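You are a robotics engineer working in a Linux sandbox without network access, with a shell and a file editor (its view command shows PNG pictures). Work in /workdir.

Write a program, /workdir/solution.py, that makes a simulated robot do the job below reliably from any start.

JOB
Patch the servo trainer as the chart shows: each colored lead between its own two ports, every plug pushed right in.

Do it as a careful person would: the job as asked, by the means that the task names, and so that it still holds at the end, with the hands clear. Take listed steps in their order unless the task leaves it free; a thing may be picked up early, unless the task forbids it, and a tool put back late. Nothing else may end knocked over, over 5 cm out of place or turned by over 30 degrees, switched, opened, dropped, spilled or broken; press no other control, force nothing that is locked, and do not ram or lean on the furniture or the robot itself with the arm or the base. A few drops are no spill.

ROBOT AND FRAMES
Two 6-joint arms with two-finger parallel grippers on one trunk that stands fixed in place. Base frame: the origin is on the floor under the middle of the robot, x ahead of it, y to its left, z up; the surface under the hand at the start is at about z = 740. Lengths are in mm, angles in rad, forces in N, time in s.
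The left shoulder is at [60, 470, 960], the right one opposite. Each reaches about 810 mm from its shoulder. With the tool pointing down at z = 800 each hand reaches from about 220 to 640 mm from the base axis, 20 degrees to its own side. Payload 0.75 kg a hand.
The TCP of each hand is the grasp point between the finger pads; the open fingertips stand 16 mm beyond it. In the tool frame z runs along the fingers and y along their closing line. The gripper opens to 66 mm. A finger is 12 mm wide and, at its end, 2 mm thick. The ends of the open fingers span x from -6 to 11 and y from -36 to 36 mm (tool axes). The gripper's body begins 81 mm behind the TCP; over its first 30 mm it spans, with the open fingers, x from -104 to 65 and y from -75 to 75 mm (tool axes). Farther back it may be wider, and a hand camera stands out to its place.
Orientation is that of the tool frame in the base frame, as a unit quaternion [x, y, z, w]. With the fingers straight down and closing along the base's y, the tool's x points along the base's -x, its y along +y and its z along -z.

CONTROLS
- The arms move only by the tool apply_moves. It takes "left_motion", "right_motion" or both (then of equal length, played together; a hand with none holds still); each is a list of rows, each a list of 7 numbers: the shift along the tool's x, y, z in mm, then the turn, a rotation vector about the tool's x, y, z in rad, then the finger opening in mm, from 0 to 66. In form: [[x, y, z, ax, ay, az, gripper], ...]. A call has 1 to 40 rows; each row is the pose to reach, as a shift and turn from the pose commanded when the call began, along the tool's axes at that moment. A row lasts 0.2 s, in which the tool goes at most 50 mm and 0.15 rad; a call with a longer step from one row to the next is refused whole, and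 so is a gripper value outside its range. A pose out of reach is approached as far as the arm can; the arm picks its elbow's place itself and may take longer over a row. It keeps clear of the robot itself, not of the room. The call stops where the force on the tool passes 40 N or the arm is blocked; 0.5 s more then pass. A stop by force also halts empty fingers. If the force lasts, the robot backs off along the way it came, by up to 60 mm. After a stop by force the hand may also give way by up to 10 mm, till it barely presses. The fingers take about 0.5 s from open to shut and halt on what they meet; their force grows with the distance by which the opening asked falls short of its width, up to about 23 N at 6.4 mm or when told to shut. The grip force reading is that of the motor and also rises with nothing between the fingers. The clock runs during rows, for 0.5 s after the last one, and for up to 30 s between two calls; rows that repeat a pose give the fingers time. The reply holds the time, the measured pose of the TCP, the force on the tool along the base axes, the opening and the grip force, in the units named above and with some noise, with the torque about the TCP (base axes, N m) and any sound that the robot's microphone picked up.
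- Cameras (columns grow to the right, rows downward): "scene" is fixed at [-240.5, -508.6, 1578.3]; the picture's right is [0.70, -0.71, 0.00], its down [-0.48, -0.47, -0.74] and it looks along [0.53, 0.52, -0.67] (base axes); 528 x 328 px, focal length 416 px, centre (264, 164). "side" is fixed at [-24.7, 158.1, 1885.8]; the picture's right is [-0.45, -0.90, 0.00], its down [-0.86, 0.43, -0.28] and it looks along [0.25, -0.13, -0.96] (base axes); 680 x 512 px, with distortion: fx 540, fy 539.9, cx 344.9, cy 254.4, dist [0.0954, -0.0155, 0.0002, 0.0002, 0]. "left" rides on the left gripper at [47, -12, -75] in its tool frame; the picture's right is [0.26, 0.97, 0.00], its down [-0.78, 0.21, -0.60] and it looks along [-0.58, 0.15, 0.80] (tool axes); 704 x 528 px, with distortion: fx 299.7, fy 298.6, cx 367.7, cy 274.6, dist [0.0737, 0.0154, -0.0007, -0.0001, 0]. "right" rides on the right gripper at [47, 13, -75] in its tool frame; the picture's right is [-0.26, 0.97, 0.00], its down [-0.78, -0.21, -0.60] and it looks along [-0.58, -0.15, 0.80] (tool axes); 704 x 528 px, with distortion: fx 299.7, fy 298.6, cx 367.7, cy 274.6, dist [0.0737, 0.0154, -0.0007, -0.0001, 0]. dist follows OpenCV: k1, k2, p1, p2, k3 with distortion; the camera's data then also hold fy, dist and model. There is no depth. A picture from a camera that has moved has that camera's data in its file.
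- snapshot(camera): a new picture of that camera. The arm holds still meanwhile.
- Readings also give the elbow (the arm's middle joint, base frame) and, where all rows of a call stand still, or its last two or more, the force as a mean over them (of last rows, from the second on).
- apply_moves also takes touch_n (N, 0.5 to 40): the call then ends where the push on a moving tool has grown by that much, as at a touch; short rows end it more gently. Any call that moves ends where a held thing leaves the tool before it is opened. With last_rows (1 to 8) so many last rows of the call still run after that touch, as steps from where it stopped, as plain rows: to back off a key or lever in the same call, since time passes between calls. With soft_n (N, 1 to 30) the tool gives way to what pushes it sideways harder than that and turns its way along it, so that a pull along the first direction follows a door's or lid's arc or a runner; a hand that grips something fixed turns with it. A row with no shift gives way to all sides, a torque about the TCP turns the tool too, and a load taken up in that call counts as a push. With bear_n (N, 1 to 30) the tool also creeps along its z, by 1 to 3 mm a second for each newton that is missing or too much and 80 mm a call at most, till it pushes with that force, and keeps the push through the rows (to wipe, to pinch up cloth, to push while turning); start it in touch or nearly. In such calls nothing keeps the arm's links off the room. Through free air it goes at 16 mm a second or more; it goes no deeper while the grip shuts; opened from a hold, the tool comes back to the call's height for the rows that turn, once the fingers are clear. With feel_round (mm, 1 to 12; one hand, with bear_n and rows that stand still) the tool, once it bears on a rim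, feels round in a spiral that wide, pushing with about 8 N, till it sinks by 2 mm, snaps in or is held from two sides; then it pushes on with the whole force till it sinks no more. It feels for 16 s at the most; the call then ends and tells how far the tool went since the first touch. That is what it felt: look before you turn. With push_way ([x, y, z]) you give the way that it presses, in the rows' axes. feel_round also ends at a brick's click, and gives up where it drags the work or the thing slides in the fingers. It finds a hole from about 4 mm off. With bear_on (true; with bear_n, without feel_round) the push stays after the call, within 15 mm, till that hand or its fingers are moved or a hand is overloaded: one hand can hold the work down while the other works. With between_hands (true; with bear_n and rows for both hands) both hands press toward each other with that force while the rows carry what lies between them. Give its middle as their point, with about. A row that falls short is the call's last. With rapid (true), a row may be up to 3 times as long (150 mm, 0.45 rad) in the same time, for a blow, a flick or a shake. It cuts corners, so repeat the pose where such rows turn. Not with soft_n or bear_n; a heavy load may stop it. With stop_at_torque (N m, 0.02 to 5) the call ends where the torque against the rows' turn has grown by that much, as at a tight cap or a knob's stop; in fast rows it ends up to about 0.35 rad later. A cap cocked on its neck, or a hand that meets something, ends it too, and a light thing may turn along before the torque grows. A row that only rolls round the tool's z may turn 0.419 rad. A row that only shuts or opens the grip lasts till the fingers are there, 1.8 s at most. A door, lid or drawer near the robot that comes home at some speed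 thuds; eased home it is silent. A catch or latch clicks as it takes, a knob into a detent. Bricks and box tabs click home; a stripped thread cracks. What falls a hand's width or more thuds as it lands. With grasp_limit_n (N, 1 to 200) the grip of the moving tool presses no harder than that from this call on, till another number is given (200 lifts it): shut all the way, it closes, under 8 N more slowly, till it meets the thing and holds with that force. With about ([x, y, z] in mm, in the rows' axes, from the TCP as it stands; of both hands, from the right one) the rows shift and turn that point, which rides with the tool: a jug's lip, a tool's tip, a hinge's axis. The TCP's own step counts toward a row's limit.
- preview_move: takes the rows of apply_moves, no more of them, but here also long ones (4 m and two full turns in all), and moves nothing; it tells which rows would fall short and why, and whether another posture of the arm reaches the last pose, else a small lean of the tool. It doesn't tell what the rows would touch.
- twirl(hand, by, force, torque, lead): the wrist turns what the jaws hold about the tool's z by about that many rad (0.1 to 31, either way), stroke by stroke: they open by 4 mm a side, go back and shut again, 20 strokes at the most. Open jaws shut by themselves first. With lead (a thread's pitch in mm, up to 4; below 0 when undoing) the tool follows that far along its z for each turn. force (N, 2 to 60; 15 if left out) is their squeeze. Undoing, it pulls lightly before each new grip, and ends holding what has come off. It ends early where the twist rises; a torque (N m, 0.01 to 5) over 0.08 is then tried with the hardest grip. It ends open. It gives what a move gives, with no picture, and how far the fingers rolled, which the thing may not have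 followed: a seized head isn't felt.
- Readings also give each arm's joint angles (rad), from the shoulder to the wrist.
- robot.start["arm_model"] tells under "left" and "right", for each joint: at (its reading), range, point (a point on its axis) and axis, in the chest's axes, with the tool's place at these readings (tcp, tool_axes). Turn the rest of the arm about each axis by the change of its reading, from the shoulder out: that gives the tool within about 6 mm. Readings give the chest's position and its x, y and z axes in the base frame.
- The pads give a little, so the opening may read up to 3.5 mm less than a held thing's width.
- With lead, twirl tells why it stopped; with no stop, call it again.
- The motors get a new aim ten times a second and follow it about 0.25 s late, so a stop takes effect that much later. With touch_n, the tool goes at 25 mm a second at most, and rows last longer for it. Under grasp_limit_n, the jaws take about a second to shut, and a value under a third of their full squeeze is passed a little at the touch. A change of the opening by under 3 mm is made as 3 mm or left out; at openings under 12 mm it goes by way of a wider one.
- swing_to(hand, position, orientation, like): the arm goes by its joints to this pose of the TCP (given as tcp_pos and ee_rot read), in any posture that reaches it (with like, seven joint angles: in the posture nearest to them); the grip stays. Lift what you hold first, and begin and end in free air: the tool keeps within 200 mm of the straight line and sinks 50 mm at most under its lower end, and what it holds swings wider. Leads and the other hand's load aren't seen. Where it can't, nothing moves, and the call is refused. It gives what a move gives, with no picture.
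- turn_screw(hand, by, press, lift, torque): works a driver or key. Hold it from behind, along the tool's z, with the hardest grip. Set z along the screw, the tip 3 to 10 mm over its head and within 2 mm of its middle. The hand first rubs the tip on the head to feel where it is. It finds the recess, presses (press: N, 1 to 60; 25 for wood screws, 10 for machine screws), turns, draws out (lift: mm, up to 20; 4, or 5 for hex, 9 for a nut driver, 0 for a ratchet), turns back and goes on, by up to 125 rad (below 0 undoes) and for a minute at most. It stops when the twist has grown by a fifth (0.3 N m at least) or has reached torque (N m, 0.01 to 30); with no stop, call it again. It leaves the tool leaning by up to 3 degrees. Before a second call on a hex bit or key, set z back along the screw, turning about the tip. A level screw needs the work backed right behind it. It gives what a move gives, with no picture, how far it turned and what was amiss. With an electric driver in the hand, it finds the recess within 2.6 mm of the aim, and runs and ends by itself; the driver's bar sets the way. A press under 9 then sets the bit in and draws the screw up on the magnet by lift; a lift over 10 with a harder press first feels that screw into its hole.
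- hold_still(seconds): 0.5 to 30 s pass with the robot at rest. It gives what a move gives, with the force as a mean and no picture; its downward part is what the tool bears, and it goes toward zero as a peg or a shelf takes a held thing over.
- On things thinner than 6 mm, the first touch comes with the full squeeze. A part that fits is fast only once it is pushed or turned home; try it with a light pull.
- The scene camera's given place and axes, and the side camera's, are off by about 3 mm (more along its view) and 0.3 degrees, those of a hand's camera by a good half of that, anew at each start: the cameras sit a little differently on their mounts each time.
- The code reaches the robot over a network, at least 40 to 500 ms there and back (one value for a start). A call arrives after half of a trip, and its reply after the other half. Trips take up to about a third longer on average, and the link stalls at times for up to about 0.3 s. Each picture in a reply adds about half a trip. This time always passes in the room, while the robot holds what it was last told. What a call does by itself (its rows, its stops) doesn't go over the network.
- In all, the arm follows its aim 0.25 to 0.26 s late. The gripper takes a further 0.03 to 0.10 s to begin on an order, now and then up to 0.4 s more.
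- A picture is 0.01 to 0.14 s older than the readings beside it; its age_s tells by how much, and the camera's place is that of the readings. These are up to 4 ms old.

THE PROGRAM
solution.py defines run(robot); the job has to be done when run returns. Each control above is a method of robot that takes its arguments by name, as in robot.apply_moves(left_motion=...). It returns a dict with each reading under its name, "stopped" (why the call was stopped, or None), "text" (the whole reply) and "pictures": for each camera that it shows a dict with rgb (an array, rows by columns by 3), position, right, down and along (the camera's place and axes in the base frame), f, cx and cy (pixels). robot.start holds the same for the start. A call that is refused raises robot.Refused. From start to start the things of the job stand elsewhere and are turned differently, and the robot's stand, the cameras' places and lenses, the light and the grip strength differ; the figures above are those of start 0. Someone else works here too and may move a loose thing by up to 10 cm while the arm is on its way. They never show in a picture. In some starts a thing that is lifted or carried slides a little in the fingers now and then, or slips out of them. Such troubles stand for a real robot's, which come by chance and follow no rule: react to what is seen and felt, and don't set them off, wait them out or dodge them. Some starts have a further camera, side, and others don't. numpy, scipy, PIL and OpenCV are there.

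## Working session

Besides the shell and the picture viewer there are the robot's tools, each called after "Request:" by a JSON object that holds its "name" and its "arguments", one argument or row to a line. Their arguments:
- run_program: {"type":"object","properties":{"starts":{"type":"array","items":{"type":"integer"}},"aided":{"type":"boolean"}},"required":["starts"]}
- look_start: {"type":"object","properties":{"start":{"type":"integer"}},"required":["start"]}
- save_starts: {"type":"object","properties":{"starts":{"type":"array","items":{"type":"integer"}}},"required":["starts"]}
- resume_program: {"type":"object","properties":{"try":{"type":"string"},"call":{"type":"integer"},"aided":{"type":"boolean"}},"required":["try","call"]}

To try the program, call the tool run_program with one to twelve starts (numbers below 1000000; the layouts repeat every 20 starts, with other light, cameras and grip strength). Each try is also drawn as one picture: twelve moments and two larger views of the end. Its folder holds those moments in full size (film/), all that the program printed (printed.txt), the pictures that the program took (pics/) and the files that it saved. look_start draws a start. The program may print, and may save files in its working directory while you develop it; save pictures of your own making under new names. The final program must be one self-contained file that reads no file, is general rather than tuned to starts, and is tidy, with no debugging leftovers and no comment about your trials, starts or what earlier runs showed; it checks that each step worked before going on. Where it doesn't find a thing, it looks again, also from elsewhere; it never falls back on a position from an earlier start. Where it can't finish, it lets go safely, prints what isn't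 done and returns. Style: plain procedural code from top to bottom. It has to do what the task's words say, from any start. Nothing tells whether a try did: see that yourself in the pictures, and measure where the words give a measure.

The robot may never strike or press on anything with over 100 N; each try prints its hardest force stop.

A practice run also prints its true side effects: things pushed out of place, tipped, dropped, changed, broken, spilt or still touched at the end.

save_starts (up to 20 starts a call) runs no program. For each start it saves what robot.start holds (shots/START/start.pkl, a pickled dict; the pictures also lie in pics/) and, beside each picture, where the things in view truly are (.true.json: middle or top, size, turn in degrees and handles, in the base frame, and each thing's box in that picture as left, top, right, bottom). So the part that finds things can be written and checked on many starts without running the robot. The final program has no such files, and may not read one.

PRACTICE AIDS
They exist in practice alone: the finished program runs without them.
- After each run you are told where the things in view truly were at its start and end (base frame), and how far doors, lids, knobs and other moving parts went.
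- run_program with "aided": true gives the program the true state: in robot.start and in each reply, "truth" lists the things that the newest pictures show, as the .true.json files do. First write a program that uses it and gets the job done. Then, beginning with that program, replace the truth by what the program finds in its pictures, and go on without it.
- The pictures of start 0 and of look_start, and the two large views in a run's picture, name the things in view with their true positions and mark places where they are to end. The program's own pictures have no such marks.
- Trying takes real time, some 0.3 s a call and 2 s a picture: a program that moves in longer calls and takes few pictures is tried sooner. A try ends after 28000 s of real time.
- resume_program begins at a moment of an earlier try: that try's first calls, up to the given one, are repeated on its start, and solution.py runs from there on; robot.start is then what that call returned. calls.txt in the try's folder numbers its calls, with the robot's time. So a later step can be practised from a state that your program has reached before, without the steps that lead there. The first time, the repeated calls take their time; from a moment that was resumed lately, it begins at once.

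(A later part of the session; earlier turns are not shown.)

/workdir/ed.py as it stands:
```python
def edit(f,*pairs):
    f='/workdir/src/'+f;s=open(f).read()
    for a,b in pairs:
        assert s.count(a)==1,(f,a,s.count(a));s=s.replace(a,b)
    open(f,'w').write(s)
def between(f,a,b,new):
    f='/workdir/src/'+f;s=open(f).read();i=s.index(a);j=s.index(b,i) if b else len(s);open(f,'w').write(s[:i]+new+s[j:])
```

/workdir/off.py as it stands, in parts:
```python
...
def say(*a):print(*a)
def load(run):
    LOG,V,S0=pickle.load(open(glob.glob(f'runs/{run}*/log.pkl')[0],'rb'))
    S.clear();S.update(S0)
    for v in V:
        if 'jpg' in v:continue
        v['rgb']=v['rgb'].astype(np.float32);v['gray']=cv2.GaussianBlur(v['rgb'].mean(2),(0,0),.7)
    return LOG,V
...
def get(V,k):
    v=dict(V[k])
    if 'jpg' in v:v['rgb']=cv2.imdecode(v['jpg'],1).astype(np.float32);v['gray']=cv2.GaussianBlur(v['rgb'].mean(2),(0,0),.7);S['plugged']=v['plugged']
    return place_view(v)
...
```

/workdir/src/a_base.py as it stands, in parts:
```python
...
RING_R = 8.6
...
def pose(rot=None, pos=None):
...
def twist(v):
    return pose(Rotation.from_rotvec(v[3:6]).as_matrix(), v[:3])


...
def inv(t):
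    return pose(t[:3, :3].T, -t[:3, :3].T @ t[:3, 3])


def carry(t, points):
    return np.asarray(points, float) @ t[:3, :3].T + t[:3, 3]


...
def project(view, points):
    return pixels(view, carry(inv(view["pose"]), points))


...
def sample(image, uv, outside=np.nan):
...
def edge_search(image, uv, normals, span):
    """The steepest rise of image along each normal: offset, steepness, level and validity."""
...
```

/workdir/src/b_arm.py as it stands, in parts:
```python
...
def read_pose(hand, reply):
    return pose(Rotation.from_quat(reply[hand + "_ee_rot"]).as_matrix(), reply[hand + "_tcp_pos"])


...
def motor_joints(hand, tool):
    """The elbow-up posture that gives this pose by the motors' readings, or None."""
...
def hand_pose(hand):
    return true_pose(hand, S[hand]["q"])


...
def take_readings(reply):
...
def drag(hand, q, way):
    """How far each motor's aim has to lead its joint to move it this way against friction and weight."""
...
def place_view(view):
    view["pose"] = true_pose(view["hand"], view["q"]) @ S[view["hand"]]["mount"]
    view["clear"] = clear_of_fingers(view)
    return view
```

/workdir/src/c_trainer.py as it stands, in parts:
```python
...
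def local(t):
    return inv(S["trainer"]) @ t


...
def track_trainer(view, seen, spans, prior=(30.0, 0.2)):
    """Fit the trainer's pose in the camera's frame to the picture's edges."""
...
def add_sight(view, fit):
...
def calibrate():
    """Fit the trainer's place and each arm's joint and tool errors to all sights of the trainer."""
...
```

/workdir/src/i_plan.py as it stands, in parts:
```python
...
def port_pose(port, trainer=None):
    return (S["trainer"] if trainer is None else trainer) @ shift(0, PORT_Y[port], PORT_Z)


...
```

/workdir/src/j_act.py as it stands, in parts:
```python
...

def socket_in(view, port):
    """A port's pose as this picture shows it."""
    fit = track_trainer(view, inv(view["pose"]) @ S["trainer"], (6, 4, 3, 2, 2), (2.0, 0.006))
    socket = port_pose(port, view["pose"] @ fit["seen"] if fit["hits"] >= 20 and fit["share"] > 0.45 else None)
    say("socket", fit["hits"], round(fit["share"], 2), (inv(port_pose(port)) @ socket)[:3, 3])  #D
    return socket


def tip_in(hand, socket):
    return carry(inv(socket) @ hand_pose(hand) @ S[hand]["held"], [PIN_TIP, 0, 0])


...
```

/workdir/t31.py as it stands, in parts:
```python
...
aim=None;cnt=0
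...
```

Request:
{"name": "resume_program", "arguments": {
  "try": "014_start23",
  "call": 108,
  "aided": true
}}

```text
start 23: the program ran to its end; ended at 274 s after 50 calls; force stops 0; side effects: none; picture: runs/015_start23/film.png
truly, at the start (base frame, mm): red lead middle [257.0, 199.0, 743.0]; red plug middle [262.0, 352.0, 747.0], turned 169.0 degrees; red plug middle [251.0, 46.0, 747.0], turned 7.0 degrees; yellow lead middle [311.0, -271.0, 743.0]; yellow plug middle [314.0, -118.0, 747.0], turned 169.0 degrees; yellow plug middle [309.0, -424.0, 747.0], turned 169.0 degrees; blue lead middle [249.0, -258.0, 743.0]; blue plug middle [256.0, -105.0, 747.0], turned 170.0 degrees; blue plug middle [249.0, -411.0, 747.0], turned 7.0 degrees; black lead middle [340.0, 252.0, 743.0]; black plug middle [343.0, 404.0, 747.0], turned 5.0 degrees; black plug middle [327.0, 99.0, 747.0], turned 169.0 degrees; green lead middle [477.0, 15.0, 743.0]; green plug middle [492.0, 278.0, 747.0], turned 167.0 degrees; green plug middle [465.0, -247.0, 747.0], turned 168.0 degrees; orange lead middle [413.0, -38.0, 743.0]
truly, at the end (base frame, mm): red lead middle [257.0, 199.0, 743.0]; red plug middle [262.0, 352.0, 747.0], turned 169.0 degrees; red plug middle [251.0, 46.0, 747.0], turned 7.0 degrees; yellow lead middle [311.0, -271.0, 743.0]; yellow plug middle [314.0, -118.0, 747.0], turned 169.0 degrees; yellow plug middle [309.0, -424.0, 747.0], turned 169.0 degrees; blue lead middle [249.0, -258.0, 743.0]; blue plug middle [256.0, -105.0, 747.0], turned 170.0 degrees; blue plug middle [249.0, -411.0, 747.0], turned 7.0 degrees; black lead middle [340.0, 252.0, 743.0]; black plug middle [343.0, 404.0, 747.0], turned 5.0 degrees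; black plug middle [327.0, 99.0, 747.0], turned 169.0 degrees; green lead middle [477.0, 15.0, 743.0]; green plug middle [492.0, 278.0, 747.0], turned 167.0 degrees; green plug middle [465.0, -247.0, 747.0], turned 168.0 degrees; orange lead middle [372.0, -91.0, 755.0]
```

```bash
cd /workdir; cut -c1-220 runs/015_start23/log.txt; python3 - <<'E'
import pickle
LOG,V,S=pickle.load(open('/workdir/runs/015_start23/log.pkl','rb'))
for n,k,r in LOG:
    if n=='snapshot': print([ (t['name'],t.get('centre')) for t in r.get('truth',[])])
E
```

```text
[108 v-1] JOB orange (-120,335,7.0,93) -> 2 left (-3, 25, 0, 0) 0.0 True False -107.0
[110 v0] hover (-122,335,6.7,93) h45 s0.94 e23 r8 p17 t5 ((-3, 25, 0, 0), np.float32(4.7)) True
[115 v0] grip [-0.6 -0.6 -0.3] 12.8 [-3.4 -0.2  6.3]
[119 v1] grip check h21 s0.91 e17 r6 p8 t2 48 [1.5 0.1 0.9] [-0.2 -1.   0.6] tip [1.5 0.6 1.7]
[122 v2] grip check h23 s0.96 e19 r6 p7 t0 49 [-0.  -0.   0.3] [ 0.3 -0.1  0.1] tip [-0.   0.   0.3]
[122 v2] socket 21 0.47 [-1.4  1.   0.1]
[133 v2] feed [[-2.8, -0.1, 1.2]] [-2.8, 0.4, 2.4, 2.7, 3.9, 7.2, 12.3, 16.4, 18.8] [[18.8, -0.9, 1.7]] [-15.7   9.5   2.9]
[135 v3] grip check h25 s1.00 e19 r6 p1 t0 45 [-0.3  0.1  0. ] [-1.3 -0.1  0.2] tip [-0.3  0.3  0.1]
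[135 v3] tip [18.7 -1.1  1. ]
[141 v4] socket 282 0.95 [ 1.4  0.1 -0.1]
[141 v4] seated orange 17.8 h38 s0.86 e18 r4 p5 t1
[155 v4] push True 0:12.6/3/0 0:13.8/5/2 0:14.2/8/1 5:16.0/14/2 5:16.4/13/1 10:17.5/16/2 10:17.7/20/1 15:22.9/21/2 15:27.9/19/2 [0.9 1.7]
[('red lead', [257.0, 199.0, 743.0]), ('red plug', [262.0, 352.0, 747.0]), ('red plug', [251.0, 46.0, 747.0]), ('yellow lead', [311.0, -271.0, 743.0]), ('yellow plug', [314.0, -118.0, 747.0]), ('yellow plug', [309.0, -424.0, 747.0]), ('blue lead', [249.0, -258.0, 743.0]), ('blue plug', [256.0, -105.0, 747.0]), ('blue plug', [249.0, -411.0, 747.0]), ('black lead', [340.0, 252.0, 743.0]), ('black plug', [343.0, 404.0, 747.0]), ('black plug', [327.0, 99.0, 747.0]), ('green lead', [477.0, 15.0, 743.0]), ('green plug', [492.0, 278.0, 747.0]), ('green plug', [465.0, -247.0, 747.0]), ('orange lead', [397.0, -55.0, 749.0])]
[('red lead', [257.0, 199.0, 743.0]), ('red plug', [262.0, 352.0, 747.0]), ('red plug', [251.0, 46.0, 747.0]), ('yellow lead', [311.0, -271.0, 743.0]), ('yellow plug', [314.0, -118.0, 747.0]), ('yellow plug', [309.0, -424.0, 747.0]), ('blue lead', [249.0, -258.0, 743.0]), ('blue plug', [256.0, -105.0, 747.0]), ('blue plug', [249.0, -411.0, 747.0]), ('black lead', [340.0, 252.0, 743.0]), ('black plug', [343.0, 404.0, 747.0]), ('black plug', [327.0, 99.0, 747.0]), ('green lead', [477.0, 15.0, 743.0]), ('green plug', [492.0, 278.0, 747.0]), ('green plug', [465.0, -247.0, 747.0]), ('orange lead', [364.0, -90.0, 759.0])]
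[('red lead', [257.0, 199.0, 743.0]), ('red plug', [262.0, 352.0, 747.0]), ('red plug', [251.0, 46.0, 747.0]), ('yellow lead', [311.0, -271.0, 743.0]), ('yellow plug', [314.0, -118.0, 747.0]), ('yellow plug', [309.0, -424.0, 747.0]), ('blue lead', [249.0, -258.0, 743.0]), ('blue plug', [256.0, -105.0, 747.0]), ('blue plug', [249.0, -411.0, 747.0]), ('black lead', [340.0, 252.0, 743.0]), ('black plug', [343.0, 404.0, 747.0]), ('black plug', [327.0, 99.0, 747.0]), ('green lead', [477.0, 15.0, 743.0]), ('green plug', [492.0, 278.0, 747.0]), ('green plug', [465.0, -247.0, 747.0]), ('orange lead', [359.0, -91.0, 755.0])]
[('red lead', [257.0, 199.0, 743.0]), ('red plug', [262.0, 352.0, 747.0]), ('red plug', [251.0, 46.0, 747.0]), ('yellow lead', [311.0, -271.0, 743.0]), ('yellow plug', [314.0, -118.0, 747.0]), ('yellow plug', [309.0, -424.0, 747.0]), ('blue lead', [249.0, -258.0, 743.0]), ('blue plug', [256.0, -105.0, 747.0]), ('blue plug', [249.0, -411.0, 747.0]), ('black lead', [340.0, 252.0, 743.0]), ('black plug', [343.0, 404.0, 747.0]), ('black plug', [327.0, 99.0, 747.0]), ('green lead', [477.0, 15.0, 743.0]), ('green plug', [492.0, 278.0, 747.0]), ('green plug', [465.0, -247.0, 747.0]), ('orange lead', [367.0, -92.0, 756.0])]
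[('red lead', [257.0, 199.0, 743.0]), ('red plug', [262.0, 352.0, 747.0]), ('red plug', [251.0, 46.0, 747.0]), ('yellow lead', [311.0, -271.0, 743.0]), ('yellow plug', [314.0, -118.0, 747.0]), ('yellow plug', [309.0, -424.0, 747.0]), ('blue lead', [249.0, -258.0, 743.0]), ('blue plug', [256.0, -105.0, 747.0]), ('blue plug', [249.0, -411.0, 747.0]), ('black lead', [340.0, 252.0, 743.0]), ('black plug', [343.0, 404.0, 747.0]), ('black plug', [327.0, 99.0, 747.0]), ('green lead', [477.0, 15.0, 743.0]), ('green plug', [492.0, 278.0, 747.0]), ('green plug', [465.0, -247.0, 747.0]), ('orange lead', [367.0, -92.0, 755.0])]
```

```bash
cd /workdir; grep -h -E "push |seated|STOP" runs/014_start32/log.txt | cut -c1-250 | sed 's/stopped in row//; s/the readings are.*//' | head -90
```

```text
[89 v26] seated blue 19.4 h2 s0.04 e2 r2 p5 t1
[91 v27] seated blue 30.0 h0 s0.00 e0 r0 p7 t0
[93 v28] seated blue 18.1 h1 s0.02 e1 r1 p6 t4
[141 v39] seated blue 19.0 h45 s0.94 e23 r8 p7 t2
[155 v39] push False 0:13.9/10/-1 5:17.3/0/0 5:17.9/17/-1 10:18.0/17/1 15:18.2/11/0 20:18.7/12/0 23:18.8/29/1 26:18.9/30/1 29:18.9/36/1 [2.7 0.9]
[160 v40] seated blue 19.9 h46 s0.98 e22 r7 p8 t2
[172 v40] push True 0:14.3/10/-1 5:18.1/3/2 5:18.5/19/1 10:18.5/8/0 15:19.1/7/0 20:22.8/21/2 20:29.3/30/2 [1. 2.]
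[208 v46] seated blue 16.8 h42 s0.88 e18 r3 p5 t1
[216 v46] STOP  1 (right hand): the held thing left the tool; the commanded pose is now the measured one []
[216 v46] push False 0:13.7/8/-1 0:16.2/3/1 0:16.4/0/2 [2.  1.7]
[222 v47] seated blue 17.0 h39 s0.81 e19 r4 p7 t1
[233 v47] push False 0:11.9/2/1 5:15.1/3/3 5:16.9/13/3 5:17.3/18/2 10:17.6/10/1 15:29.5/12/6 [-0.8  6.4]
[238 v48] seated blue 18.6 h42 s0.88 e20 r5 p6 t2
[252 v48] push False 0:13.4/2/-1 5:16.2/1/1 5:17.7/13/0 5:17.9/15/-0 10:18.7/10/2 15:18.9/15/2 20:19.0/28/2 23:19.1/28/2 26:19.3/36/2 [1.9 1.7]
[257 v49] seated blue 19.1 h39 s0.95 e18 r3 p4 t1
[270 v49] push True 0:15.5/2/1 0:16.4/8/1 5:18.1/6/2 5:18.3/10/2 10:18.9/20/1 15:19.7/23/1 20:26.5/23/2 20:29.5/31/2 [1.1 1.9]
[308 v55] seated green 30.0 h0 s0.00 e0 r0 p4 t1
[310 v56] seated green 25.9 h1 s0.02 e1 r1 p4 t0
[312 v57] seated green 20.8 h1 s0.02 e1 r1 p8 t2
[385 v67] seated yellow 17.8 h41 s0.87 e21 r7 p4 t1
[398 v67] push True 0:14.5/9/-0 5:15.8/6/1 5:15.9/10/1 10:17.1/19/0 10:17.4/22/-0 15:21.2/13/2 15:24.2/20/1 15:27.6/21/2 [0.8 1.5]
[553 v86] seated yellow 17.8 h41 s0.85 e19 r7 p6 t3
[566 v86] push True 0:14.2/6/0 5:15.2/9/1 5:16.0/13/1 10:17.3/16/2 10:17.8/22/-0 15:20.2/17/2 15:23.7/22/1 15:27.5/21/1 [1.1 1.1]
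[666 v101] seated black 27.5 h23 s0.48 e12 r6 p12 t5
[676 v101] push False 0:21.9/10/-1 5:22.2/17/-1 10:22.9/19/-1 15:31.2/11/4 15:37.3/19/3 [0.9 3.5]
[681 v102] seated black 23.6 h39 s0.83 e20 r8 p6 t0
[692 v102] push True 0:18.8/7/-1 5:21.7/9/0 5:23.0/13/0 5:23.2/16/-0 10:25.8/19/-0 10:27.8/18/0 [0.9 0.4]
[733 v108] seated black 21.4 h31 s0.63 e10 r4 p3 t0
[745 v108] push True 0:15.6/9/-0 5:16.8/12/-1 5:16.9/15/-1 10:17.2/19/-1 15:19.9/24/-0 15:24.8/21/1 15:29.6/21/1 [0.4 1. ]
[785 v114] seated orange 18.7 h42 s0.89 e19 r6 p3 t2
[797 v114] push True 0:14.4/8/-0 5:15.6/10/-0 5:16.4/13/-1 10:17.3/21/-1 15:20.7/22/1 15:24.2/21/1 15:27.6/21/1 [0.8 1.1]
[839 v120] seated red 19.0 h40 s1.00 e17 r2 p2 t1
[852 v120] push True 0:15.1/10/-0 5:16.5/14/1 5:16.8/17/-1 10:18.0/18/0 10:21.0/19/1 10:22.8/18/1 10:25.7/19/1 10:28.2/21/1 [0.1 0.6]
[891 v127] seated red 18.4 h38 s0.83 e17 r2 p1 t0
[903 v127] push True 0:15.1/9/-1 5:15.9/13/-1 10:17.1/20/0 10:17.7/20/-1 15:20.5/16/1 15:24.6/21/1 15:28.3/22/1 [0.1 0.7]
[945 v132] STOP  4 (right hand): the force on the tool passed its limit at 40 N (
[947 v132] STOP  3 (right hand): the force on the tool passed its limit at 40 N (
[990 v137] seated green 19.1 h4 s0.08 e4 r4 p6 t1
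[992 v138] seated green 30.0 h0 s0.00 e0 r0 p7 t3
[994 v139] seated green 31.1 h2 s0.04 e2 r2 p4 t0
[1032 v145] seated green 16.1 h41 s0.87 e21 r6 p2 t1
[1044 v145] STOP  2 (left hand): the force on the tool passed its limit at 40 N (
[1044 v145] push False 0:9.6/10/-1 5:14.2/1/2 5:15.8/15/2 5:16.0/19/2 10:16.3/24/1 15:16.3/31/1 20:15.6/-2/1 [-1.6  1. ]
[1050 v146] seated green 17.7 h39 s0.81 e20 r5 p2 t0
[1063 v146] push True 0:14.6/10/-0 5:16.0/-0/0 5:16.8/6/1 10:16.8/17/2 15:18.5/24/-0 15:22.0/20/1 15:26.0/22/1 15:28.6/26/1 [0.  0.5]
[1227 v170] seated green 17.9 h36 s0.75 e16 r2 p7 t3
[1241 v170] STOP  2 (right hand): the force on the tool passed its limit at 40 N (
[1241 v170] push False 0:14.1/8/-2 5:16.3/8/-0 5:17.0/14/-1 10:17.5/22/-1 15:18.4/18/-1 20:18.6/28/-1 23:18.7/32/-1 26:18.7/35/-1 29:18.2/4/-1 [ 1.1 -0.5]
[1247 v171] seated green 18.2 h40 s0.83 e22 r8 p6 t2
[1261 v171] push True 0:13.2/4/-2 5:13.9/8/-1 10:15.8/13/0 10:17.6/21/-0 10:18.3/22/-1 15:20.9/18/-0 15:23.6/24/-0 15:26.9/23/-0 15:29.3/24/0 [0.4 0.1]
[1267 v172] STOP  27 (right hand): the force on the tool passed its limit at 45 N (
[1322 v197] STOP  24 (right hand): the force on the tool passed its limit at 46 N (
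[1335 v201] STOP  20 (right hand): the force on the tool passed its limit at 43 N (
[1357 v208] STOP  26 (right hand): the force on the tool passed its limit at 44 N (
[1412 v216] seated orange 17.9 h44 s0.92 e22 r7 p9 t4
[1427 v216] push True 0:13.8/8/-0 0:15.6/6/0 0:15.7/10/-0 5:17.5/13/0 5:18.1/15/0 10:19.8/20/0 10:22.1/17/1 10:24.1/17/1 10:26.5/19/1 10:29.1/19/1 [1.2 0.8]
[1435 v217] seated red 29.9 h46 s0.98 e23 r8 p2 t1
[1435 v217] seated red 30.3 h27 s0.77 e15 r0 p7 t4
[1435 v217] seated orange 30.0 h24 s0.96 e15 r0 p7 t3
[1435 v217] seated yellow 30.0 h0 s0.00 e0 r0 p0 t0
[1437 v218] seated yellow 29.6 h36 s0.75 e24 r9 p8 t3
[1437 v218] seated yellow 29.9 h24 s0.65 e15 r0 p5 t4
[1437 v218] seated green 30.3 h17 s0.68 e12 r0 p10 t5
[1437 v218] seated blue 30.0 h0 s0.00 e0 r0 p5 t4
[1441 v219] seated blue 30.1 h48 s1.00 e24 r9 p10 t4
[1441 v219] seated blue 30.1 h45 s0.98 e22 r7 p4 t3
[1441 v219] seated black 30.0 h40 s0.87 e22 r7 p6 t4
[1441 v219] seated black 29.1 h18 s0.95 e14 r0 p2 t2
[1441 v219] seated green 30.0 h0 s0.00 e0 r0 p4 t4
[1443 v220] seated green 30.2 h25 s0.52 e17 r4 p11 t5
[1443 v220] seated orange 29.8 h46 s0.98 e23 r8 p7 t2
```

```bash
cd /workdir; for r in 006 007 008 009; do echo == $r; cut -c1-170 runs/${r}_start3/log.txt | tail -32; done
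```

```text
== 006
[60 77s] -9 tip [-9.6  0.3 -0.1] ang [-0.  -0.1 -0.1] F [ 6.4 -5.  -5.7] [0.07, -0.01, 0.0] open 12.9 []
[61 78s] -5 tip [-5.9  0.4 -1.3] ang [0.3 0.2 0. ] F [-7.5  4.1  1.9] [0.1, 0.02, -0.02] open 12.9 []
[62 80s] -2 tip [-2.1 -1.1 -0.7] ang [-0.1  0.1  0.1] F [-7.9  4.1  2.2] [-0.14, -0.15, -0.09] open 12.9 []
[64 81s] 1 tip [ 0.7  0.3 -1.3] ang [0.2 0.2 0. ] F [-7.8  4.8  1.1] [-0.16, -0.16, -0.12] open 12.9 []
[65 82s] 4 tip [ 3.2 -0.6 -0.7] ang [-0.2  0.3  0. ] F [-11.2   6.    3.7] [-0.08, -0.2, -0.02] open 12.9 []
[67 83s] 8 tip [ 7.6 -0.3 -0.8] ang [ 0.3  0.  -0.3] F [-8.3  4.4  2.3] [-0.2, -0.15, -0.11] open 12.9 []
[68 85s] 12 tip [10.3 -0.5 -0.7] ang [-0.1  0.2  0. ] F [-9.3  3.9  3.6] [0.06, -0.04, -0.04] open 12.9 []
[69 86s] 16 tip [12.9 -0.2 -1.7] ang [0.1 0.4 0.1] F [-12.3   5.3   5.1] [-0.18, -0.17, -0.08] open 12.9 []
[71 87s] 20 tip [17.4 -0.5 -1.4] ang [0.1 0.5 0.1] F [-10.7   5.3   3.2] [-0.17, -0.19, -0.07] open 12.9 []
[72 88s] 24 tip [19.1 -0.5 -2. ] ang [0.  0.5 0.3] F [-20.5   8.5   9.2] [-0.11, -0.15, -0.04] open 12.9 []
[73 90s] 27 tip [19.5 -0.4 -2.5] ang [0.1 0.8 0.3] F [-26.8  11.   12.2] [-0.06, -0.02, -0.05] open 12.9 []
[74 91s] 30 tip [20.1 -0.4 -3.5] ang [0.2 1.2 0.3] F [-29.1  11.4  13.7] [-0.07, 0.03, -0.03] open 12.9 []
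[76 92s] 33 tip [23.1 -0.6 -5.2] ang [ 0.4  1.3 -0. ] F [-28.9  10.6  12.5] [-0.08, 0.05, -0.08] open 12.9 []
[77 93s] 36 tip [24.9 -0.4 -6.1] ang [ 0.5  1.5 -0. ] F [-30.4  10.5  11.9] [-0.07, 0.0, -0.06] open 12.9 []
[78 94s] 39 tip [27.9  0.  -7.3] ang [0.6 1.5 0.2] F [-26.9   9.8  10.8] [-0.05, 0.2, 0.13] open 12.9 []
[81 96s] 0 tip [38.2  0.2 -1.5] ang [ 0.3 -0.2 -0.2] F [-10.4   4.1   3.9] [0.1, 0.02, -0.04] open 26.0 []
[83 98s] left [474.5 260.5 851.2] err [ 0.2  0.7 -0.9] [-3.  2. -0.  7. -1. -5.] F [ 9.2 -4.8 -4.9] open 25.8
== 007
[60 77s] -9 tip [-9.6  0.5 -0.6] ang [ 0.1 -0.1 -0.2] F [ 7.6 -5.9 -4.4] [0.17, 0.09, 0.06] open 12.9 [ -1. -39.  -1.   2.  -0.   1.] []
[61 78s] -5 tip [-5.8  0.2 -1. ] ang [-0.1  0.4  0.2] F [-7.5  5.   1. ] [-0.14, -0.15, -0.13] open 12.9 [  0.  -4. -11.  -9.   2.   6.] []
[62 79s] -2 tip [-2.4  0.1 -1. ] ang [ 0.1  0.4 -0.4] F [-7.5  5.3  2.3] [-0.21, -0.16, -0.14] open 12.9 [  2.  -4. -10. -20.   3.  21.] []
[63 80s] 4 tip [ 3.2  0.3 -1.2] ang [-0.  0. -0.] F [-8.8  4.5  1.9] [-0.19, -0.13, -0.13] open 12.9 [ -1.  -4. -15.  -0.   9.  -1.] []
[64 81s] 10 tip [ 8.9 -0.2 -0.8] ang [-0.   0.1 -0.1] F [-7.8  3.8  2. ] [-0.17, -0.16, -0.13] open 12.9 [ -2.  -3. -15.   5.   7.  -5.] []
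[65 82s] 16 tip [12.7 -0.5 -1.3] ang [-0.   0.3  0.3] F [-12.8   5.6   4.8] [-0.1, -0.22, -0.01] open 12.9 [ -6.  -1. -17.   2.   2. -12.] []
[66 83s] 4 tip [15.3 -0.6 -1.1] ang [ 0.   0.5 -0.1] F [-11.4   4.8   2.3] [-0.14, -0.13, -0.1] open 12.9 [ -6.  -8. -12. -16.  -4.  13.] []
[68 84s] 8 tip [16.6 -0.2 -0.9] ang [ 0.2  0.2 -0. ] F [-10.5   4.3   0.5] [-0.19, 0.07, -0.04] open 12.9 [-12. -13. -13.  -7.  -7.   2.] []
[70 86s] 12 tip [17.8 -0.1 -0.7] ang [ 0.3  0.1 -0.1] F [-14.5   2.9  -1.1] [-0.1, 0.07, -0.16] open 12.9 [-16. -16. -18.  -9.  -8.   2.] []
[72 87s] 16 tip [18.4  0.  -0.7] ang [ 0.3  0.2 -0.1] F [-23.    6.    1.1] [-0.11, -0.08, -0.18] open 12.9 [-21. -17. -23. -17. -11.   6.] []
[74 88s] 20 tip [18.7  0.  -0.8] ang [ 0.2  0.3 -0.3] F [-26.4   3.6   1.3] [0.07, 0.14, -0.06] open 12.9 [-25. -18. -29. -29. -12.  16.] []
[76 90s] 24 tip [19.3  0.7 -0.6] ang [0.2 0.2 0.1] F [-27.    2.5  -0.3] [-0.06, 0.34, 0.09] open 12.9 [-31. -21. -33. -24. -15.   2.] []
[78 91s] 28 tip [21.   0.5 -0.4] ang [ 0.4 -0.  -0.1] F [-28.7   0.9   1.7] [0.39, 0.45, 0.08] open 12.9 [-37. -25. -36. -19. -16.  -1.] []
[80 92s] 0 tip [20.7 -0.2 -1.2] ang [ 0.3  0.3 -0.3] F [-6.1  2.7  3. ] [-0.16, -0.3, -0.1] open 12.9 [-1. -6. -7. -8.  2. 10.] []
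[81 94s] 0 tip [21.1  1.5 -1.4] ang [0.5 0.3 0.1] F [-6.8  5.5  3. ] [-0.24, -0.13, -0.03] open 25.8 [-0. -7. -6.  1. -4. -3.] []
[83 96s] left [457.1 261.5 852.4] err [-0.5  0.6 -0.9] [-2.  0.  2.  6. -2. -5.] F [ 8.5 -5.2 -4.8] open 25.8
== 008
== 009
[86 98s] right [400.  70. 850.] err [ 1.3 -2.3 -2.7] [-3.  3.  1. -8.  4.  2.] F [ -8.  -11.4   0.3] open 66.0
[87 99s] left [442.2 259.8 826.2] err [-0.5  0.4 -0.3] [ 0.  0. -0.  1.  3.  2.] F [ 2.1 -0.8  3.1] open 25.8
[88 101s] left [452.3 259.9 803.3] err [-0.8 -0.1 -0.9] [  5.   3.   1. -18.   5.  21.] F [-6.3  4.5  4.2] open 25.8
[90 103s] 0 tip [-14.1  -0.7  -1.2] ang [0.2 0.  0.2] F [-6.1  3.9  2. ] [0.1, 0.04, 0.02] open 7.6 [-5. -8. -7.  3. -8. -8.] []
[92 104s] -11 tip [-12.1  -0.2  -1.5] ang [ 0.1  0.3 -0. ] F [-7.1  4.6  3.1] [0.15, 0.04, 0.02] open 7.6 [ -2.  -5. -10.  -4.  -6.   3.] []
[93 105s] -8 tip [-9.4 -0.7 -2. ] ang [-0.1  0.3  0.1] F [-8.6  5.1  2.5] [-0.09, -0.09, -0.07] open 7.8 [ -3.  -6. -11.  -4.  -4.  -0.] []
[94 106s] -5 tip [-7.9  0.3 -2.5] ang [ 0.5  0.3 -0.1] F [-8.7  5.3  2.6] [-0.24, -0.05, -0.08] open 8.1 [ -6.  -5. -15.   4.  -1. -10.] []
[96 108s] 10 tip [-6.2  1.  -1.9] ang [0.3 0.3 0.2] F [-10.9   2.4   0.5] [0.03, 0.09, -0.02] open 8.3 [-11. -18. -11. -13. -10.   6.] []
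[98 109s] 20 tip [-5.6  0.9 -1.1] ang [0.2 0.2 0.1] F [-23.8   3.9   2.2] [-0.02, 0.29, 0.05] open 8.3 [-26. -19. -29. -18. -11.  -0.] []
[100 111s] 26 tip [-4.7  0.9 -0.9] ang [0.3 0.2 0.2] F [-29.8   3.8   1.4] [-0.1, 0.38, 0.11] open 8.3 [-34. -24. -34. -23. -16.  -1.] []
[102 112s] 30 tip [-2.8  0.6 -0.7] ang [0.2 0.1 0.1] F [-31.7   3.5  -3.1] [-0.06, 0.29, -0.09] open 8.3 [-38. -27. -36. -28. -16.   0.] []
[104 114s] 34 tip [-0.6  1.  -0.5] ang [ 0.3 -0.   0. ] F [-33.4   3.7  -0.6] [0.25, 0.72, 0.3] open 8.3 [-44. -29. -42. -26. -18.  -3.] []
[106 115s] 38 tip [ 2.7  0.8 -0.8] ang [ 0.5  0.  -0.1] F [-32.8   0.7  -3.6] [0.35, 0.67, 0.1] open 8.3 [-48. -35. -41. -31. -22.   2.] []
[109 117s] STOP stopped in row 3 (left hand): the held thing left the tool; the commanded pose is now the measured one ["left joints allow a turn about the tool's z of: [
[110 119s] 0 tip [-12.8   2.3   0.2] ang [ 0.2 -0.1  0.2] F [-0.8  1.9 -0.4] [-0.21, -0.06, -0.04] open 25.5 [ 0. -0.  1. -3. -4.  4.] []
[112 121s] left [423.3 261.9 853.6] err [ 2.9 -1.   7.8] [ -6. -16.  -5.  15.  -1. -14.] F [ 7.6 -5.2 -4.9] open 25.5
```

```bash
cd /workdir; cat > t40.py <<'E'
exec(open('off.py').read())
import re
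for run in sys.argv[1:]:
    LOG,V=load(run);print(run)
    L=open(glob.glob(f'runs/{run}*/log.txt')[0]).read().split('\n');seen=set();port=None
    for l in L:
        m=re.search(r'JOB \w+ .*-> (\d+)',l)
        if m: port=int(m[1]);first=True
        m=re.search(r'v(\d+)\] socket (\d+) (\S+) (.*)',l)
        if m and int(m[2])>200 and first:
            first=False;v=get(V,int(m[1]))
            fit=track_trainer(v,inv(v['pose'])@S['trainer'],(6,4,3,2,2),(2.0,0.006))
            off=(inv(port_pose(port))@port_pose(port,v['pose']@fit['seen']))[:3,3]
            add_sight(v,fit);t=time.time();miss=calibrate();t=time.time()-t
            place_view(v);after=(inv(port_pose(port))@port_pose(port,v['pose']@fit['seen']))[:3,3]
            print(port,v['hand'][0],'orig',m[4],'before',off,'after',after,round(miss[-1],1),round(t,1))
E
python3 t40.py 014_start21 014_start24 014_start32
```

```text
014_start21
10 r orig [ 0.6  0.5 -0. ] before [ 0.6  0.5 -0. ] after [0.3 0.1 0.1] 1.4 0.5
5 l orig [2.  0.5 0.1] before [1.9 0.4 0.1] after [0.6 0.2 0.1] 2.5 0.6
3 l orig [ 1.6  0.7 -0.6] before [ 0.8  0.4 -0.8] after [ 0.4  0.3 -0.5] 2.7 0.6
2 l orig [ 1.6  0.7 -1.2] before [ 0.4  0.3 -1.1] after [ 0.2  0.2 -0.8] 3.2 0.6
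1 l orig [ 1.4  0.1 -1.2] before [ 0.1 -0.2 -0.6] after [-0.  -0.1 -0.4] 2.8 0.5
9 r orig [0.4 0.2 0. ] before [-0.  -0.   0.1] after [-0. -0.  0.] 0.5 0.4
8 r orig [0.6 0.3 0.3] before [-0.1  0.1  0.2] after [-0.   0.   0.1] 0.7 0.4
7 r orig [0.4 0.3 0.1] before [-0.2  0.  -0.1] after [-0.1  0.  -0. ] 1.0 0.5
7 r orig [0.4 0.2 0.2] before [-0.2  0.   0. ] after [-0.1 -0.   0. ] 0.8 0.5
4 l orig [ 1.8  0.4 -0.3] before [ 0.1 -0.   0.3] after [ 0.1 -0.   0.2] 1.0 0.5
014_start24
5 l orig [ 2.   0.7 -0.8] before [ 2.   0.7 -0.8] after [ 0.5  0.2 -0.1] 2.1 0.5
6 l orig [ 2.2  0.3 -0.6] before [ 0.7 -0.6  0.1] after [ 0.4 -0.3  0. ] 2.3 0.5
7 r orig [ 2.4 -1.2  0.5] before [ 2.3 -1.   0.5] after [ 0.2 -0.2  0.1] 1.6 0.6
2 l orig [ 1.4  1.  -1. ] before [-0.2  0.6 -0.5] after [-0.1  0.4 -0.3] 1.8 0.4
1 l orig [ 1.4  0.8 -0.1] before [0.  0.3 0.7] after [-0.   0.2  0.6] 2.4 0.5
9 r orig [ 1.6 -0.8 -0.4] before [ 0.6  0.  -0.4] after [ 0.2 -0.1 -0.2] 2.0 0.5
7 r orig [ 2.6 -1.   0.2] before [ 0.2 -0.1 -0. ] after [ 0.1 -0.  -0. ] 0.6 0.5
8 r orig [ 2.3 -1.  -0.2] before [ 0.3 -0.3 -0. ] after [ 0.2 -0.2 -0. ] 1.2 0.6
3 l orig [ 1.8  0.9 -0.7] before [ 0.4  0.2 -0.1] after [ 0.3  0.2 -0.1] 1.4 0.4
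4 l orig [2.3 1.  0.1] before [0.6 0.3 0.7] after [0.5 0.2 0.6] 2.5 0.5
7 r orig [ 2.4 -1.3  0.4] before [-0.1 -0.3  0.2] after [-0.1 -0.3  0.2] 1.2 0.5
7 l orig [ 1.7  0.6 -0.9] before [ 0.1 -0.1 -0.2] after [ 0.1 -0.1 -0.2] 1.3 0.5
014_start32
7 r orig [ 0.7 -0.1  0.4] before [ 0.7 -0.1  0.4] after [0.3 0.1 0.2] 1.4 0.5
6 r orig [0.8 0.3 0.5] before [0.3 0.3 0.2] after [0.1 0.1 0.1] 0.7 0.4
7 r orig [ 0.4 -0.1  0.5] before [-0.1 -0.   0.2] after [-0.1 -0.   0.2] 0.8 0.4
5 l orig [1.9 1.  0.5] before [2.1 1.2 0.4] after [0.6 0.2 0.3] 2.3 0.6
3 l orig [0.6 1.2 0.6] before [0.  0.5 0.5] after [0.1 0.3 0.3] 1.5 0.5
4 l orig [1.5 0.8 1. ] before [ 0.4 -0.   0.7] after [ 0.3 -0.   0.5] 2.2 0.4
9 r orig [ 0.3 -0.1 -0.1] before [-0.5  0.  -0.1] after [-0.3  0.  -0.1] 1.2 0.4
8 r orig [0.3 0.1 0.1] before [-0.2  0.1  0. ] after [-0.2  0.1  0. ] 0.7 0.5
2 l orig [-0.1  1.4  0.5] before [-0.5  0.4  0.2] after [-0.3  0.3  0.2] 2.0 0.6
1 l orig [-0.6  1.4  0.4] before [-0.4  0.3  0.1] after [-0.3  0.2  0.1] 1.2 0.6
5 l orig [2.  1.3 0.7] before [0.5 0.2 0.1] after [0.3 0.1 0.1] 1.6 0.6
5 l orig [2.5 1.1 1.4] before [ 0.8 -0.1  0.8] after [ 0.6 -0.   0.6] 2.8 0.5
11 l orig [0.5 1.3 0.2] before [-0.   0.2 -0.2] after [-0.   0.1 -0.2] 0.9 0.5
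```

```bash
cd /workdir; cp -r src old/src_014; python3 - <<'E'
from ed import edit, between
between('j_act.py','def socket_in(','def tip_in(','''def ring_in(view, port):
    """A port's pose, shifted along the face till its ring matches the picture."""
    angles, shifted = np.arange(40) * np.pi / 20, np.zeros(3)
    outs = np.c_[0 * angles, np.cos(angles), np.sin(angles)]
    for span in (6, 4, 2, 2):
        uv, left, up = project(view, carry(port_pose(port), RING_R * outs + shifted + 0.1 * np.diag([0, 1, 1])[:, None]))
        inward = uv.mean(0) - uv
        inward /= np.linalg.norm(inward, axis=1)[:, None]
        offset, peak, level, ok = edge_search(view["gray"], uv, inward, span)
        ok &= (sample(view["clear"], uv, 0.0) > 0.99) & (peak > np.maximum(0.08 * level, 2.5))
        slope = 10 * np.c_[((left - uv) * inward).sum(1), ((up - uv) * inward).sum(1), 0.1 * np.ones(len(uv))]
        fit = least_squares(lambda x: np.r_[(slope @ x - offset)[ok], (x[:2] + shifted[1:]) * 0.3, x[2] * 3],
                            np.zeros(3), loss="cauchy", f_scale=span / 4)
        shifted[1:] += fit.x[:2]
    hits = (np.abs(fit.fun[:-3]) < 0.7).sum()
    say("ring", hits, shifted, round(fit.x[2], 1))  #D
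    return port_pose(port) @ pose(pos=shifted * (hits >= 12))


''')
E
cat > t41.py <<'E'
exec(open('off.py').read())
import re
for run in sys.argv[1:]:
    LOG,V=load(run);print(run)
    L=open(glob.glob(f'runs/{run}*/log.txt')[0]).read().split('\n');port=None;close=[]
    for i,l in enumerate(L):
        m=re.search(r'JOB \w+ .*-> (\d+)',l)
        if m: port=int(m[1]);first=True
        m=re.search(r'v(\d+)\] socket (\d+) (\S+) (.*)',l)
        if m and '] feed' in L[i+1]: close.append((int(m[1]),port,m[4]))
        elif m and int(m[2])>200 and first:
            first=False;v=get(V,int(m[1]))
            add_sight(v,track_trainer(v,inv(v['pose'])@S['trainer'],(6,4,3,2,2),(2.0,0.006)))
    calibrate();calibrate()
    for k,port,o in close:
        print(k,port,V[k]['hand'][0],o,end=' ');ring_in(get(V,k),port)
E
python3 t41.py 014_start21 014_start23 014_start24 | column -c 200
```

```text
bash: column: command not found
Exception ignored on flushing sys.stdout:
BrokenPipeError: [Errno 32] Broken pipe
```

```bash
cd /workdir; python3 t41.py 014_start21 014_start23 014_start24 | paste - - 
```

```text
014_start21	24 10 r [0.8 0.3 0.3] ring 23 [0.  0.1 0.7] 0.0
30 5 l [-5.5 -1.3  1.4] ring 24 [ 0.  -1.   0.2] -0.1	46 11 r [0.9 0.1 0.1] ring 21 [ 0.  -0.2  0.7] 0.1
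58 3 l [ 1.  -0.3 -0.5] ring 30 [ 0.  -0.4 -0.3] 0.0	72 2 l [ 0.9 -0.5 -0.9] ring 28 [ 0.  -0.6 -0.8] 0.0
78 1 l [ 1.2 -0.  -1.1] ring 27 [ 0.  -0.2 -0.8] 0.0	84 0 l [ 0.8 -0.2 -1.5] ring 28 [ 0.  -0.1 -1.4] -0.0
90 9 r [0. 0. 0.] ring 26 [0.  0.1 0.4] 0.0	98 8 r [0.3 0.5 0.6] ring 21 [0.  0.2 0.3] -0.0
106 7 r [0. 0. 0.] ring 21 [0.  0.2 0. ] 0.0	107 7 r [-5.3  0.6  1. ] ring 21 [ 0.   0.2 -0.3] 0.0
137 7 r [0.4 0.2 0.2] ring 20 [ 0.  -0.2 -0. ] 0.0	154 4 l [ 1.  -0.7 -0.2] ring 28 [ 0.  -0.8 -0.1] -0.0
014_start23	24 11 r [ 2.1  0.9 -0.5] ring 28 [ 0.   0.2 -0.1] 0.1
30 2 l [-1.6  1.   0.3] ring 27 [ 0. -0.  0.] 0.0	31 2 l [-1.7  0.9  0.5] ring 25 [ 0.  -0.3  0.2] 0.0
32 2 l [ 0.4 -0.4 -0.2] ring 27 [ 0.  -0.3 -0.4] -0.0	33 2 l [ 0.8 -0.2  0.2] ring 26 [ 0.  -0.   0.3] 0.0
34 2 l [ 0.9 -0.3 -0.2] ring 23 [ 0.  -0.2 -0. ] 0.1	35 2 l [ 0.8 -0.2  0.3] ring 23 [ 0.  -0.1  0.4] -0.0
39 2 l [ 0.3 -0.3  0.2] ring 33 [ 0.  -0.2 -0.1] 0.0	40 2 l [ 1.1 -0.1  0. ] ring 32 [ 0.  -0.   0.1] 0.0
41 2 l [ 1.3 -0.3 -0.2] ring 40 [ 0.  -0.3 -0. ] 0.0	42 2 l [ 1.1 -0.3  0.1] ring 37 [ 0.  -0.3  0.2] 0.0
43 2 l [ 1.2 -0.  -0. ] ring 35 [ 0.  -0.   0.2] 0.1	44 2 l [0. 0. 0.] ring 29 [ 0.  -0.1  0.2] 0.1
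48 2 l [ 0.9 -0.1 -0. ] ring 29 [ 0.  -0.   0.2] 0.0	49 2 l [ 1.1 -0.4  0.1] ring 26 [ 0.  -0.3  0.3] 0.0
50 2 l [-1.6  0.9  0.6] ring 26 [ 0.  -0.2  0.4] 0.0	51 2 l [ 1.  -0.4 -0. ] ring 24 [ 0.  -0.3  0.2] 0.1
59 2 l [0. 0. 0.] ring 32 [ 0.  -0.2 -0.2] 0.0	65 6 r [ 1.1  0.8 -0.7] ring 23 [ 0.   0.1 -0.3] 0.0
66 6 r [-0.4 -0.  -2.3] ring 18 [ 0.   0.1 -0.1] -0.0	72 7 r [-7.9  1.8  3. ] ring 22 [ 0.   0.3 -0.1] -0.0
73 7 r [-8.8  2.2  3.6] ring 26 [0.  0.4 0.2] 0.0	74 7 r [-8.7  1.8  3.3] ring 24 [ 0.  -0.1 -0.1] 0.0
82 7 r [ 1.4  0.5 -0.1] ring 34 [ 0.  -0.2 -0.2] 0.0	87 7 r [-3.8  1.5  0.9] ring 30 [ 0.   0.2 -0.3] -0.0
93 1 l [ 1.2  0.3 -0.3] ring 27 [0.  0.2 0.1] 0.0	99 10 r [ 2.1  0.6 -0.8] ring 27 [ 0.   0.  -0.3] 0.0
105 0 l [0. 0. 0.] ring 32 [0.  0.1 0.2] 0.1	111 5 l [1.  0.2 0.5] ring 32 [ 0.  -0.   0.2] -0.0
122 5 r [1.  1.  0.3] ring 24 [ 0.   0.2 -0.3] 0.0	130 3 l [0. 0. 0.] ring 34 [ 0.   0.1 -0.1] 0.0
138 3 l [ 1.4 -0.3 -0.1] ring 38 [ 0.  -0.2 -0. ] 0.0	144 4 l [ 0.9 -0.1  0.5] ring 30 [ 0.  -0.1  0.1] 0.0
153 9 r [ 1.6  0.5 -0.5] ring 31 [ 0.  -0.1 -0.3] 0.0	163 8 r [-1.3 -0.5 -0.1] ring 22 [ 0.   0.2 -0.3] 0.0
170 9 r [0. 0. 0.] ring 28 [ 0.   0.  -0.4] -0.0	181 9 r [0. 0. 0.] ring 29 [ 0.   0.  -0.2] 0.0
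014_start24	24 10 r [0. 0. 0.] ring 27 [ 0.   0.7 -0.4] 0.0
30 5 l [0. 0. 0.] ring 32 [ 0.  -0.3  0.2] 0.1	36 6 r [ 1.9 -1.3  0.6] ring 25 [ 0.   0.4 -0.1] 0.0
43 7 r [0. 0. 0.] ring 24 [0.  0.2 0.3] -0.0	52 11 r [ 0.5 -0.6 -0.2] ring 26 [ 0.   0.2 -0.4] -0.0
62 2 l [ 1.1  0.4 -0.5] ring 30 [ 0.  -0.2  0.1] 0.0	69 0 l [0.8 0.5 0.1] ring 30 [0.  0.1 0.6] 0.1
77 1 l [ 1.5  1.  -0.7] ring 30 [0.  0.2 0.2] 0.0	85 9 r [0. 0. 0.] ring 33 [ 0.   0.4 -0.2] 0.1
91 7 r [0. 0. 0.] ring 30 [ 0.   0.5 -0.1] 0.0	106 8 r [1.5 0.1 0.1] ring 29 [0.  0.7 0.1] 0.0
117 3 l [ 1.8  1.  -0.8] ring 33 [0.  0.2 0.3] 0.0	124 4 l [ 0.9  0.2 -0.4] ring 26 [ 0.  -0.1 -0.1] -0.0
140 7 r [-4.9  1.3  3. ] ring 18 [0.  0.8 0.4] 0.0	
```

```bash
cd /workdir; cat > t42.py <<'E'
exec(open('off.py').read())
from scipy.spatial.transform import Rotation as R
np.set_printoptions(precision=1)
for run in sys.argv[1:]:
    LOG,V=load(run);aim={};prev={};D=[]
    for i,(n,k,r) in enumerate(LOG):
        if n=='snapshot': continue
        hand=k.get('hand') or [x for x in k if x.endswith('_motion')][0][:-7]
        take_readings(r)
        if n=='swing_to': aim[hand]=pose(R.from_quat(k['orientation']).as_matrix(),k['position']);since=0
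        else: aim[hand]=aim[hand]@twist(np.array(k[hand+'_motion'][-1][:6]));since+=1
        if r['stopped']: aim[hand]=read_pose(hand,r)
        q=S[hand]['q'];qa=motor_joints(hand,aim[hand])
        if n!='swing_to' and hand in prev and qa is not None and len(k[hand+'_motion'])<=6:
            T=local(hand_pose(hand));dq=q-prev[hand]
            free=(T[0,3]<-58 and 45<T[2,3]<90 and T[0,3]>-100 and 11<S[hand]['opening']<15)
            if free: D.append((hand=='left',i,since,*dq,*(qa-q-drag(hand,q,np.sign(dq))),*q))
        prev[hand]=q
    D=np.array(D);print(run)
    for h in (1,0):
        for j in range(6):
            o=f"  {'RL'[h]} j{j} "
            for s in (1,-1):
                m=(D[:,0]==h)&(D[:,3+j]*s>0.004);x=D[m,9+j]*1000;idx=D[m,1]
                near=np.diff(idx)<4
                o+=f"| {s:2d} n{m.sum():3d} mean {x.mean() if len(x) else 0:5.1f} sd {x.std() if len(x) else 0:4.1f} step {np.sqrt(np.mean(np.diff(x)[near]**2)/2) if near.any() else 0:4.1f} "
            print(o)
E
python3 t42.py 014_start21 014_start23 014_start32 2>/dev/null; cat t31.py | head -30
```

```text
014_start21
  L j0 |  1 n  0 mean   0.0 sd  0.0 step  0.0 | -1 n 16 mean  -0.7 sd  2.4 step  1.8 
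  L j1 |  1 n 16 mean  -0.6 sd  3.0 step  1.1 | -1 n  2 mean  -1.3 sd  0.1 step  0.1 
  L j2 |  1 n  1 mean  -4.9 sd  0.0 step  0.0 | -1 n 19 mean  -0.4 sd  3.8 step  2.2 
  L j3 |  1 n 15 mean  -4.0 sd  4.1 step  3.5 | -1 n  4 mean  10.7 sd  4.6 step  1.3 
  L j4 |  1 n  8 mean  -1.7 sd  3.7 step  1.8 | -1 n  8 mean  -0.3 sd  4.4 step  6.3 
  L j5 |  1 n  3 mean  -9.2 sd  4.9 step  3.5 | -1 n 17 mean   1.0 sd  6.2 step  6.8 
  R j0 |  1 n  1 mean  -0.2 sd  0.0 step  0.0 | -1 n 21 mean  -1.5 sd  1.4 step  1.0 
  R j1 |  1 n 21 mean  -0.9 sd  1.7 step  1.4 | -1 n  6 mean  -3.8 sd  2.4 step  3.0 
  R j2 |  1 n  4 mean  -1.7 sd  1.8 step  0.7 | -1 n 23 mean  -3.3 sd  4.8 step  3.4 
  R j3 |  1 n 26 mean  -4.3 sd  5.3 step  4.4 | -1 n  2 mean  -0.8 sd  5.1 step  0.0 
  R j4 |  1 n 15 mean   1.7 sd  4.2 step  3.6 | -1 n  9 mean  -1.9 sd  3.3 step  2.3 
  R j5 |  1 n  2 mean  -1.7 sd  5.6 step  0.0 | -1 n 27 mean   0.1 sd  5.4 step  4.5 
014_start23
  L j0 |  1 n 17 mean   1.0 sd  2.5 step  0.3 | -1 n 49 mean  -0.6 sd  2.0 step  1.9 
  L j1 |  1 n 45 mean  -2.9 sd  2.1 step  1.8 | -1 n 22 mean  -4.0 sd  4.3 step  5.0 
  L j2 |  1 n 23 mean   0.6 sd  4.5 step  4.3 | -1 n 54 mean   0.5 sd  5.3 step  4.4 
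  L j3 |  1 n 46 mean  -4.2 sd  5.9 step  4.9 | -1 n 33 mean   1.1 sd  3.7 step  3.0 
  L j4 |  1 n 32 mean  -0.9 sd  5.2 step  3.1 | -1 n 40 mean  -0.7 sd  4.7 step  4.7 
  L j5 |  1 n 24 mean  -1.0 sd  4.7 step  3.1 | -1 n 54 mean   1.4 sd  6.7 step  4.7 
  R j0 |  1 n  6 mean  -0.5 sd  6.2 step  0.0 | -1 n 46 mean  -2.2 sd  1.9 step  1.7 
  R j1 |  1 n 52 mean  -1.9 sd  2.2 step  1.8 | -1 n 10 mean  -7.8 sd 10.4 step  4.9 
  R j2 |  1 n  8 mean  -2.9 sd  5.0 step  3.8 | -1 n 63 mean  -1.7 sd  4.4 step  3.2 
  R j3 |  1 n 50 mean  -2.9 sd  5.7 step  5.1 | -1 n 21 mean   1.1 sd  5.5 step  5.8 
  R j4 |  1 n 36 mean  -1.2 sd  4.7 step  3.4 | -1 n 19 mean  -1.3 sd  4.2 step  5.7 
  R j5 |  1 n  9 mean  -2.8 sd  6.2 step  0.4 | -1 n 59 mean  -1.3 sd  5.9 step  5.1 
014_start32
  L j0 |  1 n  8 mean   1.8 sd  1.3 step  2.1 | -1 n 39 mean  -1.4 sd  1.3 step  1.1 
  L j1 |  1 n 41 mean  -3.2 sd  1.7 step  1.5 | -1 n 16 mean  -1.2 sd  2.3 step  0.5 
  L j2 |  1 n 11 mean  -4.5 sd  5.0 step  1.5 | -1 n 45 mean  -1.6 sd  3.5 step  3.4 
  L j3 |  1 n 42 mean  -5.5 sd  5.1 step  5.4 | -1 n 16 mean   2.8 sd  3.7 step  3.4 
  L j4 |  1 n 38 mean  -1.9 sd  4.4 step  4.8 | -1 n 21 mean   0.3 sd  3.4 step  3.1 
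  L j5 |  1 n 12 mean  -2.8 sd  4.4 step  4.4 | -1 n 49 mean   2.1 sd  5.4 step  5.4 
  R j0 |  1 n 15 mean   1.5 sd  1.6 step  0.4 | -1 n 47 mean  -3.1 sd  2.9 step  1.3 
  R j1 |  1 n 51 mean  -2.6 sd  2.0 step  1.1 | -1 n 19 mean  -1.2 sd  2.8 step  1.4 
  R j2 |  1 n 20 mean  -1.2 sd  2.8 step  2.5 | -1 n 60 mean  -2.3 sd  3.2 step  2.7 
  R j3 |  1 n 42 mean  -2.8 sd  4.9 step  4.5 | -1 n 30 mean   2.7 sd  4.2 step  3.4 
  R j4 |  1 n 32 mean   0.3 sd  3.6 step  3.5 | -1 n 34 mean   0.5 sd  3.3 step  3.5 
  R j5 |  1 n 25 mean  -2.5 sd  4.2 step  3.3 | -1 n 54 mean   0.3 sd  5.4 step  5.2 
exec(open('off.py').read())
LOG,V=load(sys.argv[1]);H=sys.argv[2];a,b,st=map(int,sys.argv[3:6])
aim=None;cnt=0
np.set_printoptions(precision=0)
for i,(n,k,r) in enumerate(LOG):
    if n=='swing_to' and k['hand']==H: aim=pose(Rotation.from_quat(k['orientation']).as_matrix(),k['position']);print(i+1,'swing') if a<=i<=b else 0
    elif n=='apply_moves' and H+'_motion' in k:
        aim=aim@twist(np.array(k[H+'_motion'][-1][:6]))
        if r['stopped']: aim=read_pose(H,r)
        if a<=i<=b:
            cnt+=1
            ex=[l for l in r['text'].split('\n') if not l.startswith(('left_','right_','chest','time','left j','right j','stops so','hardest'))]
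            if cnt%st==0 or ex:
                qa=motor_joints(H,aim);qm=motor_joints(H,read_pose(H,r))
                print(i+1,len(k[H+'_motion']),'dq mrad',None if qa is None else (qa-qm)*1000,'dpos',aim[:3,3]-read_pose(H,r)[:3,3],np.round(qm,2).tolist(),str(ex)[:150] if ex else '')
```

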